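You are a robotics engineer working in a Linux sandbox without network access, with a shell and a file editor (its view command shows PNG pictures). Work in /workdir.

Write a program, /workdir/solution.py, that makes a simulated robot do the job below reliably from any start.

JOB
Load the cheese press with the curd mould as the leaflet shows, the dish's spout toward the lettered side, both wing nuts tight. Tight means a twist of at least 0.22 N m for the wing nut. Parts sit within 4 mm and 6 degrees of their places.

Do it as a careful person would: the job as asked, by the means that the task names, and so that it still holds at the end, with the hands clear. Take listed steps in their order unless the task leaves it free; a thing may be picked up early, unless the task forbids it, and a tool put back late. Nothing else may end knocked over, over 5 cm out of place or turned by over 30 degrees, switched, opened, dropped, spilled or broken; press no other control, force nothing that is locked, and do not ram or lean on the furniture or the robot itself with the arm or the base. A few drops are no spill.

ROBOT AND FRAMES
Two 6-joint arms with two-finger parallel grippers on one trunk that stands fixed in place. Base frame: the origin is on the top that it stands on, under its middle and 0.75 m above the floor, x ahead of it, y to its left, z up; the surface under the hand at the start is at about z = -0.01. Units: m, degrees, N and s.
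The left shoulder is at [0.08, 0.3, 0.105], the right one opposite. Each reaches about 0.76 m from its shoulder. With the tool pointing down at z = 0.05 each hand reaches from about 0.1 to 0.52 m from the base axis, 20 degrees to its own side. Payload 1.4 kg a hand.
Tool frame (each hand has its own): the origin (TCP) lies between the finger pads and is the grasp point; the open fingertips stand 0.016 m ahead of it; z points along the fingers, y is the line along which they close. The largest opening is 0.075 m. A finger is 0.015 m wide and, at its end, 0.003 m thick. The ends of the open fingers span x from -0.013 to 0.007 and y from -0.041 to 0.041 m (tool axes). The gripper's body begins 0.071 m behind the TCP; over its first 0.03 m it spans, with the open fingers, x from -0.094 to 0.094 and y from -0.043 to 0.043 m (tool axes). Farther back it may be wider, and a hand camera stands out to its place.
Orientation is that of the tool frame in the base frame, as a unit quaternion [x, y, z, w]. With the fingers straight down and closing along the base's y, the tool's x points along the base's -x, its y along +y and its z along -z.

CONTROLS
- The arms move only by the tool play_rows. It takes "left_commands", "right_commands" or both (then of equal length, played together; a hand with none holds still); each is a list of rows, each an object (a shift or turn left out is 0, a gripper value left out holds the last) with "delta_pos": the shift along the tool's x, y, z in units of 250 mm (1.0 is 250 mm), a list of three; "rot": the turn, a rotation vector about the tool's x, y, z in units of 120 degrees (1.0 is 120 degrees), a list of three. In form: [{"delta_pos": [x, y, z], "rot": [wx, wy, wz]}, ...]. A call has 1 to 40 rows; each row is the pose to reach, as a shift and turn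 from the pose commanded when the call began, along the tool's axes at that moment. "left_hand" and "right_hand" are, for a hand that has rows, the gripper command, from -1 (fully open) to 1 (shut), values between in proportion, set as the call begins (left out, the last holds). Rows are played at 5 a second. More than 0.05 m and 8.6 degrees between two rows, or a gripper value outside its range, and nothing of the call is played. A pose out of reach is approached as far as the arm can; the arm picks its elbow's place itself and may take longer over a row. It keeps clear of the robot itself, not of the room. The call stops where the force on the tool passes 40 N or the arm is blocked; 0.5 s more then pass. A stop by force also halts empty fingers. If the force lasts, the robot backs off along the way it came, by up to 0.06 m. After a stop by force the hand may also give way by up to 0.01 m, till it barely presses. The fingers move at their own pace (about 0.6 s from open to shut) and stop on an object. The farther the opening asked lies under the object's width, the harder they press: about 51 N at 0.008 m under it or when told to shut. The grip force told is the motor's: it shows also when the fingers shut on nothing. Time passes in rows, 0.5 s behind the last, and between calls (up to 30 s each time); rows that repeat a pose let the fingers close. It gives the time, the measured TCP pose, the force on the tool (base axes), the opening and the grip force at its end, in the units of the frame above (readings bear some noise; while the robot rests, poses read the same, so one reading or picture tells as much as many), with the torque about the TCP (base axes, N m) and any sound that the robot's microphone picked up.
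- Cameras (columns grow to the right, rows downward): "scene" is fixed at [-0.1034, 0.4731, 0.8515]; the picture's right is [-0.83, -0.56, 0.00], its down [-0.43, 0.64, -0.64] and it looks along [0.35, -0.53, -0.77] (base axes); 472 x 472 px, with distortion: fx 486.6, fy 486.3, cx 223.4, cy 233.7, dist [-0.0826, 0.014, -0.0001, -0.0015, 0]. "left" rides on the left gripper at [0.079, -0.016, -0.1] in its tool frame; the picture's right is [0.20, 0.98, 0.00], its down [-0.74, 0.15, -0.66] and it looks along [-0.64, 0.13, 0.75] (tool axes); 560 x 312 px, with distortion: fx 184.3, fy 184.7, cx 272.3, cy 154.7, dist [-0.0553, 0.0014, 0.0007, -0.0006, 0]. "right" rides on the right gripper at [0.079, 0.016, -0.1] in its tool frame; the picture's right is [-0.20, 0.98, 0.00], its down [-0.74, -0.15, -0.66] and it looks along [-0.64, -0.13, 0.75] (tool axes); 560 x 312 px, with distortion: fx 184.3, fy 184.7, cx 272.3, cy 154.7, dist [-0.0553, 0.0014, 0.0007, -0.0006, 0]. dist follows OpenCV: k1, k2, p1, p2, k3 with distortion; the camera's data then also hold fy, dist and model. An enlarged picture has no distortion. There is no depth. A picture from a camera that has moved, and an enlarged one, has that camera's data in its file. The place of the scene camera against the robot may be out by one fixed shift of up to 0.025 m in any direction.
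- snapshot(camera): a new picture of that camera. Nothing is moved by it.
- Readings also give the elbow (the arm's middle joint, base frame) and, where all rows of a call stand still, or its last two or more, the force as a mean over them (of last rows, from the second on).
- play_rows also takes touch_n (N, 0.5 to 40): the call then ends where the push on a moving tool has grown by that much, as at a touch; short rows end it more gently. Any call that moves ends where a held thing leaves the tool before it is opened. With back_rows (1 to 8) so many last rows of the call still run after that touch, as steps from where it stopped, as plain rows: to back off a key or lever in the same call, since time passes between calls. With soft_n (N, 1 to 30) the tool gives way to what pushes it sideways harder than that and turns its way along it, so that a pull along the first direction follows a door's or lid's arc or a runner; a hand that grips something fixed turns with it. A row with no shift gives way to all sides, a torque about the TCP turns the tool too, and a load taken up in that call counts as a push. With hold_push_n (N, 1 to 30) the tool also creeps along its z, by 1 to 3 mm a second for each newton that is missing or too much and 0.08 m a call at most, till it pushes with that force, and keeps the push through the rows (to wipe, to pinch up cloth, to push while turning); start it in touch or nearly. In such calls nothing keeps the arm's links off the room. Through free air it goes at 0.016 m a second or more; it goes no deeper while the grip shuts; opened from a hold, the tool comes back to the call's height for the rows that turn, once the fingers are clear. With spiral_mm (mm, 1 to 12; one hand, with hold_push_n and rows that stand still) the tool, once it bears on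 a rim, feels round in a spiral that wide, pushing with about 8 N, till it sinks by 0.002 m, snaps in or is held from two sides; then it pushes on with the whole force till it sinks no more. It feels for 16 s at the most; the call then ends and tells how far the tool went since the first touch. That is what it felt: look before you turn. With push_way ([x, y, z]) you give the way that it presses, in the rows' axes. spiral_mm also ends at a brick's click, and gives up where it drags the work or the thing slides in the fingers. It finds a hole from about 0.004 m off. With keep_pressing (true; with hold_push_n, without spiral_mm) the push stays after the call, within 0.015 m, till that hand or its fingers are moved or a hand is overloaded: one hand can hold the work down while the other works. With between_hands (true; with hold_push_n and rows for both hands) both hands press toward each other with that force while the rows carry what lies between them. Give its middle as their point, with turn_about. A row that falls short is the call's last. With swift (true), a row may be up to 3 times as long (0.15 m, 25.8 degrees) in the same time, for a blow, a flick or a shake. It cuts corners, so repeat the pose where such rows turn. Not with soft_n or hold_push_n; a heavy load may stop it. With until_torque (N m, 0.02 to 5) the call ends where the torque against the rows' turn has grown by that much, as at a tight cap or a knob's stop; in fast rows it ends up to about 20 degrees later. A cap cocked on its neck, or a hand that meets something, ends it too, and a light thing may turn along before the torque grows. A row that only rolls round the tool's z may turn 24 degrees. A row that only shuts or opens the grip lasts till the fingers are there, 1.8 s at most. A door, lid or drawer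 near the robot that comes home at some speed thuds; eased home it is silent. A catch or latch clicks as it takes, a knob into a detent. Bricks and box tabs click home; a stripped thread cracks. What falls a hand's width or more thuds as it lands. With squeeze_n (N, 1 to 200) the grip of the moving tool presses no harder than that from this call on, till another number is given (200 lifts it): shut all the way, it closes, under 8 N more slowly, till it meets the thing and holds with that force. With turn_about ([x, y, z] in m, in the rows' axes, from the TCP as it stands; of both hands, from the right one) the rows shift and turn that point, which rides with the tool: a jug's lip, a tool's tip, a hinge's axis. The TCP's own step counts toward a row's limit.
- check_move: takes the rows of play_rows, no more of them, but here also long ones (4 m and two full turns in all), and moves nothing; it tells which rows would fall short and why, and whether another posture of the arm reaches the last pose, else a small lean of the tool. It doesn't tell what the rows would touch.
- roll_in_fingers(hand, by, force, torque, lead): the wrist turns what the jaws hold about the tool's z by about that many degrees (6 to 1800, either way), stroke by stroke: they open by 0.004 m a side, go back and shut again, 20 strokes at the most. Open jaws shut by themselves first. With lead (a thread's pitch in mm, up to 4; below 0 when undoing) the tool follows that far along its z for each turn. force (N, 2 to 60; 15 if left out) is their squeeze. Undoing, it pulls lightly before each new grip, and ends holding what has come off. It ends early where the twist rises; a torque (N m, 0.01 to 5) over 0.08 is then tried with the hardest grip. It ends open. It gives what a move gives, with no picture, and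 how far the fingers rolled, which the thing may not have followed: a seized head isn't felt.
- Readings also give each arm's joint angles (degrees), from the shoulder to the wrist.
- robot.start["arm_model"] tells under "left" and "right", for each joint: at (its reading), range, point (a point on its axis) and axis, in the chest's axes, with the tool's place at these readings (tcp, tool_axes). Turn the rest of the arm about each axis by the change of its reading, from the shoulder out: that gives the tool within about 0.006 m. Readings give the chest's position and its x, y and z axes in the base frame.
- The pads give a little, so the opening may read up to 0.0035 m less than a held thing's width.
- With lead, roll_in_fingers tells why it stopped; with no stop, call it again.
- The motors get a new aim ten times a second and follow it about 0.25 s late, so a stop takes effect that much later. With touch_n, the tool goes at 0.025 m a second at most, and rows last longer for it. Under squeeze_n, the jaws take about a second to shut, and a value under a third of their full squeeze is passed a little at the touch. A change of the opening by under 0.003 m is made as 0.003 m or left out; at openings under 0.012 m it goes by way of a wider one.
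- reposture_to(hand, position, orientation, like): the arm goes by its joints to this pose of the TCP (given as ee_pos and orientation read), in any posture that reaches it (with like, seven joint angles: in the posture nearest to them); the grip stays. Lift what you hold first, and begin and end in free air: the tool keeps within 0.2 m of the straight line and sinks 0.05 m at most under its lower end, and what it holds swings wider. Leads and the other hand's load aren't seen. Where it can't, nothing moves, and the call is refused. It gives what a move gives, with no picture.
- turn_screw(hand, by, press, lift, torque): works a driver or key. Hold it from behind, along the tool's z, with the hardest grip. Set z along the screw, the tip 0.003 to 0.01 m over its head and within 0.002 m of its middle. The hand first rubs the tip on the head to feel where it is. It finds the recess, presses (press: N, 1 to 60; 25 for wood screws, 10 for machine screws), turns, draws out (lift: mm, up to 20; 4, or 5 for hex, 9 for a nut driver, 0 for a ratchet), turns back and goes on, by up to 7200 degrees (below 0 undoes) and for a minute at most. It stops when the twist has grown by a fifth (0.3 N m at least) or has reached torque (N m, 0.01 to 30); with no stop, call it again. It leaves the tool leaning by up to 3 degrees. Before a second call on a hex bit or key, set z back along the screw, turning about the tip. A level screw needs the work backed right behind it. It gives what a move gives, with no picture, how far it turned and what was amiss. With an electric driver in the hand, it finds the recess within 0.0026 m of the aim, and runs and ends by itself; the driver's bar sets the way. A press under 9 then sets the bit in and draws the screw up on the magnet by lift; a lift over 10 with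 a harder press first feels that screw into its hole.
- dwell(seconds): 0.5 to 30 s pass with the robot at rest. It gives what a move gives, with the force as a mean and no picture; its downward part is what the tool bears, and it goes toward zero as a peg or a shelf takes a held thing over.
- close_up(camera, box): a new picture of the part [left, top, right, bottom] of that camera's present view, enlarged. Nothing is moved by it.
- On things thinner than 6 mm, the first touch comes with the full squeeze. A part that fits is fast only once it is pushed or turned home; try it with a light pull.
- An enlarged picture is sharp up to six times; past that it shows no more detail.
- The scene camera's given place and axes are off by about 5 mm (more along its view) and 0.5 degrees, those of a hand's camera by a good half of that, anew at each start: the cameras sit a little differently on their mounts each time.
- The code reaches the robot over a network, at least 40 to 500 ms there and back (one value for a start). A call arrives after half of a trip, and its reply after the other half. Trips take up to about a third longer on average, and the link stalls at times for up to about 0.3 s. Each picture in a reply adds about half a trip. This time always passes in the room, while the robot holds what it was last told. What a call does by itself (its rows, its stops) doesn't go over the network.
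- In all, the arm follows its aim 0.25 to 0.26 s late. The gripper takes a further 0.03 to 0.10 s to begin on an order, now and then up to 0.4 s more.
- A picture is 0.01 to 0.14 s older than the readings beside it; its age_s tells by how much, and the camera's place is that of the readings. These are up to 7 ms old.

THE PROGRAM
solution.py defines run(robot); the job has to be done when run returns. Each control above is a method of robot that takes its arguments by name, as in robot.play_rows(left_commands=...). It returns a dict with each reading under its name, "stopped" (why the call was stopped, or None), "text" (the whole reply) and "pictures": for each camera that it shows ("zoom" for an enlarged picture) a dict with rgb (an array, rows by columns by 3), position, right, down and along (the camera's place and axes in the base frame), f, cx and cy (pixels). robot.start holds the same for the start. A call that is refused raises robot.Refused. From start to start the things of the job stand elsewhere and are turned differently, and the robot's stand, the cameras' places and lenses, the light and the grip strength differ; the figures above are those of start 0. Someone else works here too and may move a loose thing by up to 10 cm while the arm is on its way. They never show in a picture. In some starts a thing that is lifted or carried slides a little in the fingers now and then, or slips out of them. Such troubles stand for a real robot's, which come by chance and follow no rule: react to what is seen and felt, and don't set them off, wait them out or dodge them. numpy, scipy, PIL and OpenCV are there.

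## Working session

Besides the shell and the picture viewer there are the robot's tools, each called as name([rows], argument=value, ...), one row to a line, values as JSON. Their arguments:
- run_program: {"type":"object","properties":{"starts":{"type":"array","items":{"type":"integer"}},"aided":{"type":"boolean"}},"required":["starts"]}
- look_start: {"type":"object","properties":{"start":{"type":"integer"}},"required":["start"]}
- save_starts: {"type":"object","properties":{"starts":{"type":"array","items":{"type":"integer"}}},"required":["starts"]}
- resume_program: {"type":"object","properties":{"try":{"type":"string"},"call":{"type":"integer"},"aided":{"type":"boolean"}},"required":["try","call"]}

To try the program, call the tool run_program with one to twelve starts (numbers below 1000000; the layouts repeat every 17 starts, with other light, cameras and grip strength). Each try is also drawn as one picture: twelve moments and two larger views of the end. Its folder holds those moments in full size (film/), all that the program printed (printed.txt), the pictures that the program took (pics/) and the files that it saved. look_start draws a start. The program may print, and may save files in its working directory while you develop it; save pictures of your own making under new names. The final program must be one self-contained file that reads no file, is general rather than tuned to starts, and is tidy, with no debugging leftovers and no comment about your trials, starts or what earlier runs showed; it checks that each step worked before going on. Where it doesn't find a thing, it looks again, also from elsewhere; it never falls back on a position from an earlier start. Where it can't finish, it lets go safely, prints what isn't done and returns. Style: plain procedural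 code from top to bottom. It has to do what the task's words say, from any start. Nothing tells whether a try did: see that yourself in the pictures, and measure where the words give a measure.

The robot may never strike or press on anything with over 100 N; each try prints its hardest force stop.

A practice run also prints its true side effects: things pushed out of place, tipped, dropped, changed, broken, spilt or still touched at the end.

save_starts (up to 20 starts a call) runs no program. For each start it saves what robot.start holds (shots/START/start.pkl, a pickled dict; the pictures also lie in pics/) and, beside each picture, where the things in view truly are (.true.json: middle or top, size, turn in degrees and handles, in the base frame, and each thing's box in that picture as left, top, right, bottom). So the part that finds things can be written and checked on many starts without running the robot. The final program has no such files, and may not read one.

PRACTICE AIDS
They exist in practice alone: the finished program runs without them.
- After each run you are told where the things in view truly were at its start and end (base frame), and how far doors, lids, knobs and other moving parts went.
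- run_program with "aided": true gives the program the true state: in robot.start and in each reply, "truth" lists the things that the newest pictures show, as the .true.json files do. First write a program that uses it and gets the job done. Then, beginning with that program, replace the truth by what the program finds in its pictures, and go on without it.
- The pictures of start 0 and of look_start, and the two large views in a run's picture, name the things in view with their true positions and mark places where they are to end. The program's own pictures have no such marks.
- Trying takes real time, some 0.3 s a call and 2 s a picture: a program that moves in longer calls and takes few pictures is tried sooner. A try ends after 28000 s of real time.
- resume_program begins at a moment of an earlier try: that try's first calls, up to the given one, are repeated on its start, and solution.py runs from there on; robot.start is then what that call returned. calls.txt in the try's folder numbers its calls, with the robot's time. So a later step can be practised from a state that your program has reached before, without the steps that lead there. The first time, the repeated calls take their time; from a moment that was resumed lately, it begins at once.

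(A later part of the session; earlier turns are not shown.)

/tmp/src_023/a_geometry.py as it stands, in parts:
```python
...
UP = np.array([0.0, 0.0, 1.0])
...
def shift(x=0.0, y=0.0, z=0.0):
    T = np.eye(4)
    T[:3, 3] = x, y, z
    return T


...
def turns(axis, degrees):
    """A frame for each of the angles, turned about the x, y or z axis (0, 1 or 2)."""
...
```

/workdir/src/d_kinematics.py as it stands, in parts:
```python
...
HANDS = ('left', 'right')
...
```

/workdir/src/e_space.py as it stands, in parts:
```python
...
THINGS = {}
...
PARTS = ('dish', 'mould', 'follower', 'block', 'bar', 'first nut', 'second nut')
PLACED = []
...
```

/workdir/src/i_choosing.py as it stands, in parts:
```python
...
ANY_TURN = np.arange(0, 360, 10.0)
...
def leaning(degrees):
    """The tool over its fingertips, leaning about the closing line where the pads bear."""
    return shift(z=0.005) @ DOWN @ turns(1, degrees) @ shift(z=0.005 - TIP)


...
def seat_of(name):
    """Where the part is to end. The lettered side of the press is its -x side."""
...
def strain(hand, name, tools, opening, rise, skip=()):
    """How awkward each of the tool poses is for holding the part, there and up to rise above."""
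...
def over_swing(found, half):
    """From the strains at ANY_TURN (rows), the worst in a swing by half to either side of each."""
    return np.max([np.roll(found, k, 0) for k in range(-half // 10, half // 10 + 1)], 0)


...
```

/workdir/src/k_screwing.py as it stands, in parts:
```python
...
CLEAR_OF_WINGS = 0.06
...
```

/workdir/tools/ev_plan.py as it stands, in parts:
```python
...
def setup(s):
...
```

```bash
cd /workdir && for d in runs/024_*; do echo "== $d $(grep -oE 'jaws (left|right) 0.000 -> [0-9.]+ [0-9]+N' $d/log.txt | awk '{print $6}' | tr '\n' ' ')"; awk '/ease/{e=$0} /jaws/{j=e} /observe/{o=$0} /shows_seated (mould|follower|block)/{sub(/.*miss/,"",j); sub(/.*observe/,"",o); print "   ",o," lastease",j}' $d/log.txt | uniq | cut -c1-150 | head -6; done
```

```text
== runs/024_start1 60N 60N 60N 60N 60N 60N 60N 
     mould True [-0.4 -0.5 31.9] y-19.2 t0.4  lastease  [ 0.1  0.3  2.1 -0.  -0.2  0.2] F[ 3. -1. -1.]
     follower True [-0.9  0.3 85.5] y10.7 t0.6  lastease  [-0.2  0.5  2.9 -0.1 -0.6 -0.1] F[-1. -0.  1.]
     block True [-1.7  0.3 93.5] y70.8 t0.7  lastease  [ 0.2 -0.3  2.3  0.1 -0.1  0.1] F[2. 0. 1.]
== runs/024_start10 52N 52N 52N 52N 52N 52N 52N 52N 52N 52N 
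     mould True [-2.1 -1.  30.1] y-19.5 t0.3  lastease  [ 0.2 -0.6  3.3 -0.2 -0.3  0.1] F[-1.  2. -4.]
     follower True [-2.3  0.8 84.9] y120.7 t0.3  lastease  [-0.2  1.   2.9  0.3 -0.2  0.2] F[0. 1. 0.]
     block True [-1.3 -0.2 94.3] y-149.2 t0.5  lastease  [-0.4 -0.2  4.   0.4 -0.3  0.1] F[1. 0. 1.]
== runs/024_start11 58N 58N 58N 58N 58N 
     mould True [ 0.7 -0.9 31.2] y30.2 t0.3  lastease  [ 0.4  0.7  1.2 -0.   0.1 -0. ] F[-1.  1. -4.]
     follower True [-0.   1.  84.7] y-159.6 t0.4  lastease  [-1.   1.8  2.4  0.6 -0.1  0.2] F[ 0.  2. -0.]
     block True [ 0.7  1.1 92.8] y0.6 t1.1  lastease  [-0.1 -0.   3.1  0.3 -0.2  0.2] F[1. 2. 2.]
== runs/024_start12 59N 59N 59N 59N 60N 59N 59N 59N 59N 
     mould True [-2.2 -0.1 27.9] y-50.1 t0.1  lastease  [-1.3 -0.   1.2 -0.2 -0.   0. ] F[ 1. -0. -3.]
     follower True [-0.3  0.8 85.1] y-50.0 t0.3  lastease  [-0.5 -0.2  3.   0.1  0.1  0.1] F[1. 2. 2.]
     block True [ 0.7 -1.5 93.3] y9.8 t1.0  lastease  [ 0.2 -1.1  3.8 -0.1 -0.1 -0.2] F[ 0. -1.  3.]
== runs/024_start14 56N 56N 56N 56N 56N 56N 56N 56N 
     mould True [ 0.   0.9 31.8] y-29.9 t0.3  lastease  [ 0.1  0.6  2.3 -0.1 -0.1  0.2] F[ 1. -0. -1.]
     follower True [ 0.2  2.3 85.1] y-129.8 t0.4  lastease  [ 0.7  1.2  3.2  0.  -0.2  0.1] F[-0.  2.  2.]
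     block True [ 0.6  3.4 93.8] y20.2 t0.1  lastease  [-0.3  0.6  4.7  0.5 -0.4 -0. ] F[ 0.  1. -0.]
     block True [ 0.4  2.6 93.8] y20.2 t0.3  lastease  [-0.3  0.6  4.7  0.5 -0.4 -0. ] F[ 0.  1. -0.]
== runs/024_start16 56N 56N 56N 56N 
     mould True [ 0.9 -2.2 31.6] y-11.5 t0.4  lastease  [ 0.5 -0.3  1.1 -0.3 -0.3 -0. ] F[ 0. -0. -1.]
     follower True [ 2.6 -0.3 85. ] y18.3 t0.4  lastease  [ 1.1  0.3  2.5  0.1  0.  -0.2] F[1. 2. 4.]
== runs/024_start2 56N 55N 56N 56N 56N 56N 56N 
     mould True [-2.   0.5 32.1] y-50.3 t0.3  lastease  [-0.2  0.7  0.7  0.1  0.1  0.1] F[-0.  0. -2.]
     follower True [-0.9  1.9 85.4] y-10.3 t0.3  lastease  [-0.5  0.5  2.7  0.2  0.1  0.1] F[ 0. -1.  1.]
     block True [-0.1  2.2 94.5] y-10.1 t0.7  lastease  [-1.  -0.5  3.1  0.3  0.1  0.2] F[-2. -3. -2.]
== runs/024_start4 51N 51N 50N 51N 51N 51N 51N 
     mould True [ 0.8  0.1 31.8] y-39.7 t0.1  lastease  [ 0.1  0.4  2.   0.2 -0.3  0.2] F[ 2.  1. -2.]
     follower True [ 0.6  0.  85.5] y-19.8 t0.5  lastease  [ 0.8 -0.1  2.5  0.2 -0.6 -0.1] F[1. 0. 0.]
     block True [-0.4  0.3 93.1] y80.2 t0.8  lastease  [ 0.1  0.1  2.8  0.1 -0.2 -0. ] F[1. 0. 2.]
== runs/024_start5 56N 56N 56N 57N 56N 56N 56N 56N 56N 56N 56N 56N 55N 
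     mould True [-1.1 -0.8 31.5] y80.5 t0.5  lastease  [ 0.3 -0.7  1.3 -0.   0.  -0.1] F[ 2.  2. -2.]
     follower True [-0.9  0.  85. ] y40.7 t0.4  lastease  [ 0.2 -0.7  2.7  0.  -0.1  0.1] F[-0.  0.  2.]
     block True [-0.3  0.  93.2] y70.6 t0.7  lastease  [ 0.2  0.7  3.2  0.1 -0.3 -0.1] F[0. 0. 2.]
== runs/024_start7 51N 51N 51N 51N 50N 51N 51N 52N 51N 51N 52N 
     mould True [ 1.7 -2.  31.5] y20.2 t0.4  lastease  [ 1.   1.3  4.2  0.5 -0.5 -0.1] F[ 1.  1. -2.]
     follower True [ 2.6 -1.1 84.9] y0.2 t0.5  lastease  [-0.8  0.5  3.1  0.3 -0.3  0. ] F[ 0.  1. -1.]
     block True [ 2.5 -2.7 92.4] y140.3 t0.7  lastease  [-3.3  0.9  3.7  1.2  0.8  0.1] F[-3.  0.  2.]
     block True [ 3.9 -3.1 92.9] y140.3 t0.2  lastease  [-3.3  0.9  3.7  1.2  0.8  0.1] F[-3.  0.  2.]
     block True [ 3.8 -4.4 94.3] y140.3 t0.4  lastease  [-3.3  0.9  3.7  1.2  0.8  0.1] F[-3.  0.  2.]
     block True [ 2.7 -1.7 93.6] y130.4 t0.9  lastease  [ 0.3  0.3  3.2  0.1 -0.2  0.2] F[1. 1. 2.]
== runs/024_start8 58N 58N 58N 58N 58N 58N 58N 58N 
     mould True [-0.7 -1.  30.8] y-30.2 t0.2  lastease  [ 0.9  0.1  1.1  0.  -0.  -0.2] F[-0. -1. -1.]
     follower True [ 0.5 -0.2 85.1] y-60.2 t0.3  lastease  [-0.1 -0.3  2.8  0.3 -0.2  0. ] F[1. 0. 0.]
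     block True [-0.5 -1.4 93.2] y49.8 t1.0  lastease  [-0.2 -1.   3.2 -0.5 -0.3  0.1] F[ 2. -1.  2.]
== runs/024_start9 60N 60N 60N 60N 60N 60N 60N 60N 60N 60N 60N 60N 60N 60N 
     mould True [ 0.7 -1.2 31.5] y-100.2 t0.1  lastease  [-0.1 -0.5  1.6 -0.2 -0.2 -0.1] F[ 1. -0. -3.]
     follower True [ 1.8 -0.3 86.3] y99.6 t0.3  lastease  [ 1.1 -0.5  3.1 -0.1 -0.4 -0.2] F[ 1. -0.  0.]
     block True [ 1.   2.3 93.5] y-20.4 t1.1  lastease  [-0.1  1.3  3.2  0.3 -0.1 -0. ] F[ 1. -0.  2.]
```

```bash
cd /workdir && ls -la runs/024_start8/ | head -20; for d in runs/024_start{2,4,5,7,9,10,12,14}; do echo "== $d"; awk '/take bar True/{on=1} /CHECKPOINT bar/{on=0} on && /fit_press|lookout|sink|check_hold/' $d/log.txt | sed -E 's/ +/ /g' | cut -c1-100 | head -22; done
```

```text
total 136812
drwxr-xr-x  4 agent agent     4096 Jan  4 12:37 .
drwxr-xr-x 77 agent agent     4096 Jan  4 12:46 ..
-rw-r--r--  1 agent agent    16175 Jan  1  1970 calls.txt
drwxr-xr-x  2 agent agent     4096 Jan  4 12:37 film
-rw-r--r--  1 agent agent  1297144 Jan  1  1970 film.png
-rw-r--r--  1 agent agent    73817 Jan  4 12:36 log.txt
drwxr-xr-x  2 agent agent    20480 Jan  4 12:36 pics
-rw-r--r--  1 agent agent        0 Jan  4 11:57 printed.txt
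-rw-r--r--  1 agent agent    94108 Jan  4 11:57 solution.py
-rw-r--r--  1 agent agent 13743017 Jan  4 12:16 state_bar.pkl
-rw-r--r--  1 agent agent 13743012 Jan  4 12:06 state_block.pkl
-rw-r--r--  1 agent agent 13742809 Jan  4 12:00 state_dish.pkl
-rw-r--r--  1 agent agent 13743022 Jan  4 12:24 state_first_nut.pkl
-rw-r--r--  1 agent agent 13743022 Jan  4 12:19 state_first_nut_on.pkl
-rw-r--r--  1 agent agent 13743007 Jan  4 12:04 state_follower.pkl
-rw-r--r--  1 agent agent 13742815 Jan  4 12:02 state_mould.pkl
-rw-r--r--  1 agent agent 13743027 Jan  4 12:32 state_second_nut.pkl
-rw-r--r--  1 agent agent 13743027 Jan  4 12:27 state_second_nut_on.pkl
-rw-r--r--  1 agent agent 14854666 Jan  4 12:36 views.pkl
== runs/024_start2
[ 483.3] lookout [-62.1 53.7 -0. -2. -3.5 -0. ]
[ 489.9] check_hold True part [-54.2 61.8 196.6] y1.0 t2.8
[ 489.9] fit_press #87,84,85,86 press share 0.51 step [ 1.6 10.2 -8.3 1.5 0.4 -0.1]
[ 489.9] fit_press #87,84,85,86 press share 0.51 step [-0.2 -0.2 -0.2 -0. 0. -0. ]
[ 489.9] lookout [-62.1 53.7 -0. -0.5 -0.9 -0. ]
[ 494.3] check_hold True part [-54.6 59.5 191.5] y0.2 t1.0
[ 494.3] fit_press #91,88,89,90 press share 0.47 step [-0.5 0.4 -0.6 0.2 -0.2 -0.3]
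[ 499.3] check_hold True part [ -1.1 0.5 183.2] y-0.2 t0.2
[ 499.3] fit_press #93,92 press share 0.44 step [-2.8 -2. 1.8 0.2 0.3 0.1]
[ 515.6] check_hold True part [ -0.8 -0.4 173. ] y-0.1 t0.0
[ 515.6] fit_press #95,94 press share 0.47 step [ 0.6 -0.9 0.3 0.4 0. 0.1]
[ 526.0] check_hold True part [ -0.1 -0.4 172.7] y-0.0 t0.1
[ 526.0] fit_press #97,96 press share 0.48 step [ 0.6 -0. 0.3 0.3 0.1 0. ]
[ 566.8] sink True lifted 14.7 of 27
[ 576.5] fit_press #99,98 press share 0.40 step [ 1. 1.2 0.4 -0.7 -0.1 0.5]
== runs/024_start4
[ 417.1] lookout [ 41.8 4.4 0. 0.3 -11. -0. ]
[ 426.3] check_hold True part [ 40. -1.6 200.9] y-0.1 t11.3
[ 426.3] fit_press #90,88,89 press share 0.59 step [ 1.5 0.6 -4. 0.3 0.6 0.3]
[ 426.3] lookout [-41.8 -4.4 -0. 0. -11.5 0. ]
[ 430.9] check_hold True part [-43.8 -1.6 191.4] y0.1 t10.9
[ 430.9] fit_press #93,91,92 press share 0.67 step [ 2. -2.2 0.6 0. -0.8 -0.8]
[ 441.4] check_hold True part [ 0.2 -0.8 182.3] y0.1 t7.2
[ 441.4] fit_press #95,94 press share 0.58 step [-0.4 1.2 3.6 0.3 -0.3 0.4]
[ 452.4] check_hold True part [ -0.3 0.2 172.2] y-0.1 t4.8
[ 452.4] fit_press #97,96 press share 0.60 step [ 0. -1.1 0.4 -0. 0. -0.1]
[ 468.2] check_hold True part [ 0. 1. 174.] y0.1 t5.2
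[ 468.2] fit_press #99,98 press share 0.58 step [-0.4 0.4 0.2 0. 0. 0. ]
[ 479.1] sink True lifted 18.0 of 27
[ 489.4] fit_press #101,100 press share 0.56 step [ 0.4 -0.3 -2.3 0.4 0.3 -0.2]
== runs/024_start5
[ 375.2] check_hold True part [ -52.8 -311.4 65.6] y37.1 t0.8
[ 423.8] check_hold True part [ -50.5 -304.6 33.9] y37.3 t1.5
[ 423.8] lookout [ 34.5 -64.6 -0. -0.7 -13.5 -0. ]
[ 434.8] check_hold True part [ 38.6 -57.4 198.7] y-180.0 t12.6
[ 434.8] fit_press #89,86,87,88 press share 0.47 step [-8.4 7.7 -3.7 0.9 1. 0.5]
[ 434.8] fit_press #89,86,87,88 press share 0.47 step [ 0.1 -0. -0.1 -0. -0. -0. ]
[ 434.8] lookout [ 34.5 -64.6 0. -0.7 -12.5 -0. ]
[ 440.1] check_hold True part [ 41.6 -60.1 191.3] y179.8 t12.3
[ 440.1] fit_press #93,90,91,92 press share 0.46 step [ 0. -1.3 0.3 0. 0. -0.3]
[ 450.1] check_hold True part [ -0. -0.1 181.3] y179.8 t9.5
[ 450.1] fit_press #95,94 press share 0.54 step [ 0.3 1. 2.6 0.1 -0.8 0.1]
[ 460.6] check_hold True part [ -0.7 0.1 175.5] y179.9 t6.5
[ 460.6] fit_press #97,96 press share 0.53 step [-0.3 -0.4 -0.1 -0.1 -0.4 -0.2]
[ 475.6] check_hold True part [ 0.4 0.8 171.6] y-179.9 t6.0
[ 475.6] fit_press #99,98 press share 0.55 step [-0.3 0.4 -0.3 -0. -0.2 -0.1]
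[ 490.7] check_hold True part [ 0.1 0.5 172. ] y-179.9 t6.5
[ 490.7] fit_press #101,100 press share 0.54 step [ 0.6 0.2 -0.4 -0.1 -0.3 -0. ]
[ 532.0] sink True lifted 16.0 of 27
[ 541.8] fit_press #103,102 press share 0.45 step [-0.4 -0.4 -2.8 0.1 0.6 -0.4]
== runs/024_start7
[ 752.2] lookout [-53.4 -62.4 0. 1.2 -1.6 0. ]
[ 761.9] check_hold True part [-55.4 -60.5 197.6] y-179.9 t1.4
[ 761.9] fit_press #134,132,133 press share 0.65 step [-1.2 4. -2.7 0.4 0.1 0.5]
[ 761.9] lookout [41.1 21.8 0. 1.9 -2.3 0. ]
[ 767.5] check_hold True part [ 42.1 19.5 190.9] y-179.9 t2.5
[ 767.5] fit_press #137,135,136 press share 0.49 step [-1.4 -2.2 3.2 -0.5 -0.1 -0.1]
[ 776.5] check_hold True part [ 1.2 0.2 181.8] y179.9 t0.1
[ 776.5] fit_press #139,138 press share 0.60 step [-0.1 0.7 -1.3 -0.1 0. -0.1]
[ 793.6] check_hold True part [ -0.5 -0.3 172.4] y-179.8 t0.2
[ 793.6] fit_press #141,140 press share 0.58 step [ 0.1 0.2 -0.2 0. -0.1 -0. ]
[ 804.4] sink True lifted 15.8 of 27
[ 814.5] fit_press #143,142 press share 0.55 step [ 0.8 -0.5 0.9 -0.1 -0.1 -0.4]
== runs/024_start9
[ 461.7] lookout [ 71.8 -12.2 0. 3.6 -3.5 -0. ]
[ 468.5] check_hold True part [ 66.7 -19.9 200.6] y0.5 t4.4
[ 468.5] fit_press #94,91,92,93 press share 0.58 step [-11.8 5.8 2. 0.6 1.6 -0. ]
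[ 468.5] fit_press #94,91,92,93 press share 0.58 step [-0.1 -0.1 -0.2 -0. 0. -0. ]
[ 468.5] lookout [ 71.8 -12.2 0. 2.9 -2.8 0. ]
[ 474.9] check_hold True part [ 69.8 -21.4 181.2] y-0.4 t2.6
[ 474.9] fit_press #98,95,96,97 press share 0.54 step [-0.6 -0.2 2.7 0.4 0.1 0.2]
[ 489.8] check_hold True part [ 1.5 0.7 182.1] y-0.1 t0.1
[ 489.8] fit_press #100,99 press share 0.58 step [ 0.8 -0.9 0.3 -0.3 -0. 0.3]
[ 492.4] check_hold True part [ -0.4 0. 173.7] y-0.1 t0.2
[ 492.4] fit_press #102,101 press share 0.57 step [-0.5 0.3 0.7 -0.1 0.1 0.1]
[ 502.9] sink True lifted 13.4 of 27
[ 512.7] fit_press #104,103 press share 0.47 step [ 0.8 -1.3 -2. 0. 0.4 -0.6]
== runs/024_start10
[ 576.5] lookout [-59.5 -56.5 0. 0. -0. 0. ]
[ 590.2] check_hold True part [-54.4 -60.4 198.3] y179.9 t0.4
[ 590.2] fit_press #88,85,86,87 press share 0.51 step [-0.3 7.4 2. 0.9 -0.1 -0.2]
[ 590.2] fit_press #88,85,86,87 press share 0.51 step [-0.1 0.1 -0.1 -0. -0. 0. ]
[ 590.2] lookout [-59.5 -56.5 0. -0. -0. 0. ]
[ 595.8] check_hold True part [-56.5 -61.5 190.4] y-180.0 t0.2
[ 595.8] fit_press #92,89,90,91 press share 0.56 step [ 0.1 -0. 0.4 0.1 -0. 0.1]
[ 607.3] check_hold True part [ 0.9 -0.7 180.1] y-180.0 t2.3
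[ 607.3] fit_press #94,93 press share 0.48 step [-0.4 -1.2 0.5 -0.4 0.3 0.4]
[ 618.9] check_hold True part [ 0.2 0.2 173. ] y-180.0 t0.2
[ 618.9] fit_press #96,95 press share 0.47 step [ 1.2 -1. 0.4 -0.2 0.2 -0.3]
[ 635.2] check_hold True part [ 0. 0.2 174.4] y-179.8 t0.3
[ 635.2] fit_press #98,97 press share 0.48 step [-0.9 0.1 0.1 -0.2 0.3 0.2]
[ 646.5] sink True lifted 10.8 of 27
[ 656.9] fit_press #100,99 press share 0.39 step [ 0.4 -3.4 2.9 -0.1 -0.2 -0.8]
== runs/024_start12
[ 620.6] lookout [28.4 19.4 -0. 7.4 -5.2 -0. ]
[ 628.0] check_hold True part [ 23. 19.4 200.4] y0.5 t8.9
[ 628.0] fit_press #105,103,104 press share 0.48 step [-8. 8.6 0.1 0.4 0.8 -0.7]
[ 628.0] fit_press #105,103,104 press share 0.48 step [-0.3 -0.2 -0.1 -0.1 0.1 0. ]
[ 628.0] lookout [ 68.6 -61.6 -0. 3.5 -3.6 0. ]
[ 633.0] check_hold True part [ 71.5 -59.4 185. ] y-0.3 t4.2
[ 633.0] fit_press #109,106,107,108 press share 0.44 step [ 2. -4. 1.2 0.1 -0.2 0.3]
[ 644.0] check_hold True part [ 0.5 0.1 181.2] y-0.2 t2.1
[ 644.0] fit_press #111,110 press share 0.64 step [-1.7 1.4 0.4 0.4 0.4 0.3]
[ 660.4] check_hold True part [ -0.4 -0.5 172.3] y0.1 t0.8
[ 660.4] fit_press #113,112 press share 0.63 step [-1.1 0.3 -0.7 0.1 0.1 0.2]
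[ 666.1] sink True lifted 17.9 of 27
[ 677.5] fit_press #115,114 press share 0.51 step [ 0.2 -1.3 2.2 -0.1 -0. -0.5]
== runs/024_start14
[ 420.1] lookout [42. -1.1 -0. 5.6 -5. -0. ]
[ 427.5] check_hold True part [ 41.5 3.2 198.8] y-179.6 t7.4
[ 427.5] fit_press #78,76,77 press share 0.53 step [ 0.5 10.4 -1.2 1.2 0.3 0.1]
[ 427.5] fit_press #78,76,77 press share 0.53 step [-0. -0. -0.2 -0. 0. 0. ]
[ 427.5] lookout [42.5 18.9 -0. 5.7 -4.8 -0. ]
[ 432.0] check_hold True part [ 42.4 19.9 192.2] y180.0 t7.9
[ 432.0] fit_press #81,79,80 press share 0.46 step [-0.8 0.4 -0.2 0.1 -0. 0.1]
[ 445.2] check_hold True part [ 0.3 0.3 180.9] y179.9 t0.5
[ 445.2] fit_press #83,82 press share 0.64 step [0.3 0.1 0.3 0.2 0.2 0.7]
[ 460.9] check_hold True part [ 0.1 0.2 174. ] y-179.9 t0.4
[ 460.9] fit_press #85,84 press share 0.63 step [ 0.5 -0.5 -0.1 0.1 0.1 -0.1]
[ 471.5] check_hold True part [ -0.7 -0.3 173.3] y-179.9 t0.3
[ 471.5] fit_press #87,86 press share 0.62 step [-0.2 0.1 0.1 0. 0.1 0. ]
[ 482.1] sink True lifted 11.3 of 27
[ 492.0] fit_press #89,88 press share 0.50 step [ 2.1 -1.8 3.2 -0.2 -0.7 -0.4]
```

```bash
cd /workdir && ls shots | wc -l && cat > tools/ev_nip.py <<'E'
import sys;sys.path.insert(0,'/workdir/tools')
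from ev_plan import *
leans=np.arange(-35,36,5.0)
for s in range(17):
    setup(s)
    for n in PARTS: THINGS[n]=seat_of(n);PLACED.append(n)
    for n in PARTS[5:]:
        THINGS[n]=seat_of(n)@shift(z=-.009)
        tools=shift(*THINGS[n][:3,3]+.006*UP)@turns(2,ANY_TURN)[:,None]@leaning(leans)
        F=[strain(h,n,tools,CLEAR_OF_WINGS,0.003,['bar','press'])+(leans/25)**2 for h in HANDS]
        out=[]
        for half,mids in ((20,(-40,10)),(20,(-40,0)),(10,(-30,20)),(10,(-30,10)),(10,(-30,))):
            f=np.min([over_swing(x,half).min(1) for x in F],0)
            w=np.min([np.roll(f,-(m+k)//10) for m in mids for k in (0,180)],0)
            out.append('%5.1f/%d'%(w.max(),(w[:18]>6).sum()))
        print(s,n[:3],' '.join(out),end=' | ')
    print()
E
python3 tools/ev_nip.py; grep -A14 -m3 'step .* 0\.[45][0-9 ]\]' runs/024_start4/log.txt | cut -c1-100 | head -50
```

```text
17
0 fir   1.5/0   1.7/0   1.3/0   1.4/0   2.4/0 | 0 sec   1.5/0   1.9/0   1.4/0   1.5/0   2.6/0 | 
1 fir   4.9/0   7.3/1   1.9/0   2.7/0   7.4/3 | 1 sec   6.4/1   7.8/2   2.0/0   2.4/0   4.8/0 | 
2 fir   5.9/0   6.1/1   2.5/0   2.6/0   5.9/0 | 2 sec   1.2/0   1.5/0   1.1/0   1.2/0   2.0/0 | 
3 fir   5.8/0   5.9/0   2.3/0   2.4/0   5.5/0 | 3 sec   5.0/0   6.6/1   2.3/0   3.3/0   6.8/3 | 
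4 fir   3.6/0   2.9/0   1.8/0   2.7/0   2.7/0 | 4 sec   4.6/0   6.7/1   2.0/0   2.9/0   6.6/3 | 
5 fir   4.4/0   7.0/1   2.0/0   3.2/0   6.7/3 | 5 sec   5.4/0   6.8/1   2.3/0   3.3/0   7.2/3 | 
6 fir   1.4/0   1.4/0   1.2/0   1.2/0   1.7/0 | 6 sec   5.1/0   7.1/1   2.3/0   4.1/0   7.7/3 | 
7 fir   1.3/0   1.4/0   1.1/0   1.1/0   1.8/0 | 7 sec   4.9/0   6.8/1   2.1/0   2.9/0   6.7/3 | 
8 fir   6.2/1   6.6/2   2.6/0   3.0/0   6.6/2 | 8 sec   1.2/0   1.4/0   1.0/0   1.1/0   2.0/0 | 
9 fir   4.3/0   6.9/1   2.1/0   3.8/0   6.8/3 | 9 sec   1.5/0   1.5/0   1.3/0   1.3/0   1.8/0 | 
10 fir   1.9/0   1.6/0   1.6/0   1.5/0   1.9/0 | 10 sec   2.7/0   2.7/0   2.2/0   2.2/0   2.3/0 | 
11 fir   2.4/0   2.4/0   2.0/0   2.0/0   2.4/0 | 11 sec   1.9/0   1.6/0   1.6/0   1.5/0   2.0/0 | 
12 fir   3.6/0   3.0/0   2.0/0   2.7/0   2.8/0 | 12 sec   1.5/0   1.5/0   1.3/0   1.1/0   2.0/0 | 
13 fir   2.8/0   2.7/0   2.1/0   2.4/0   2.5/0 | 13 sec   1.7/0   1.5/0   1.5/0   1.4/0   1.9/0 | 
14 fir   2.8/0   2.7/0   2.1/0   2.4/0   2.4/0 | 14 sec   1.8/0   1.5/0   1.5/0   1.4/0   1.8/0 | 
15 fir   6.0/1   7.1/2   2.1/0   2.4/0   4.8/0 | 15 sec   1.4/0   1.4/0   1.2/0   1.2/0   1.7/0 | 
16 fir   2.8/0   2.7/0   2.1/0   2.4/0   2.4/0 | 16 sec   1.9/0   1.6/0   1.6/0   1.5/0   1.9/0 | 
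[1249.6] ## step 95.5 92.8 F[ 2. -2.  2.] M[0.01 0.16 0.45] o13.9
[1250.9] ## step 99.5 96.4 F[-1. -2. -0.] M[0.02 0.35 0.49] o13.9
[1252.2] ## step 103.5 100.7 F[-4. -1. -1.] M[-0.08 -0.25  0.54] o13.9
[1253.6] ## step 107.5 104.6 F[-3. -4.  0.] M[0.25 0.03 0.59] o13.9
[1253.6] ## stroke 60..-44 d38 slip 9 -> 1909 F[-3. -4.  0.] M[0.25 0.03 0.59] o13.9
[1255.1]  jaws right 0.060 -> 0.0604 0N call 499
[1256.8]  glide right True miss [-2.   0.8  0.1 -0.1 -0.1  0.2] F[-3. -2. -3.]
[1256.8] screw_down second nut True 1909
[1256.8] CHECKPOINT second nut call 499
[1256.8]  best_stroke right b-20 mid 350 half 60
[1256.8]  best_stroke right b-20 mid 350 half 60
[1258.2]  jaws right 0.060 -> 0.0604 0N call 501
[1262.2]  travel right q[-10.  -3.  87.  77.  89.   0.] miss [ 0.3  0.8 -2.2  0.2  0.1 -0.3]
[1262.2]    fit_press #203,202 press share 0.56 step [-0.9 -3.2 -0.8 -0.7  0.4 -1.6]
[1262.2]   sight_press True [-0.  -0.2 -0.5 -0.8 -0.  -0.9]
[1262.2]    fit_part #202 second nut share 0.59 step [  1.1  -0.1   0.3  -0.    0.2 -13.1]
[1262.2]   observe second nut True [  0.1 -95.  161.8] y-35.4 t0.0
```

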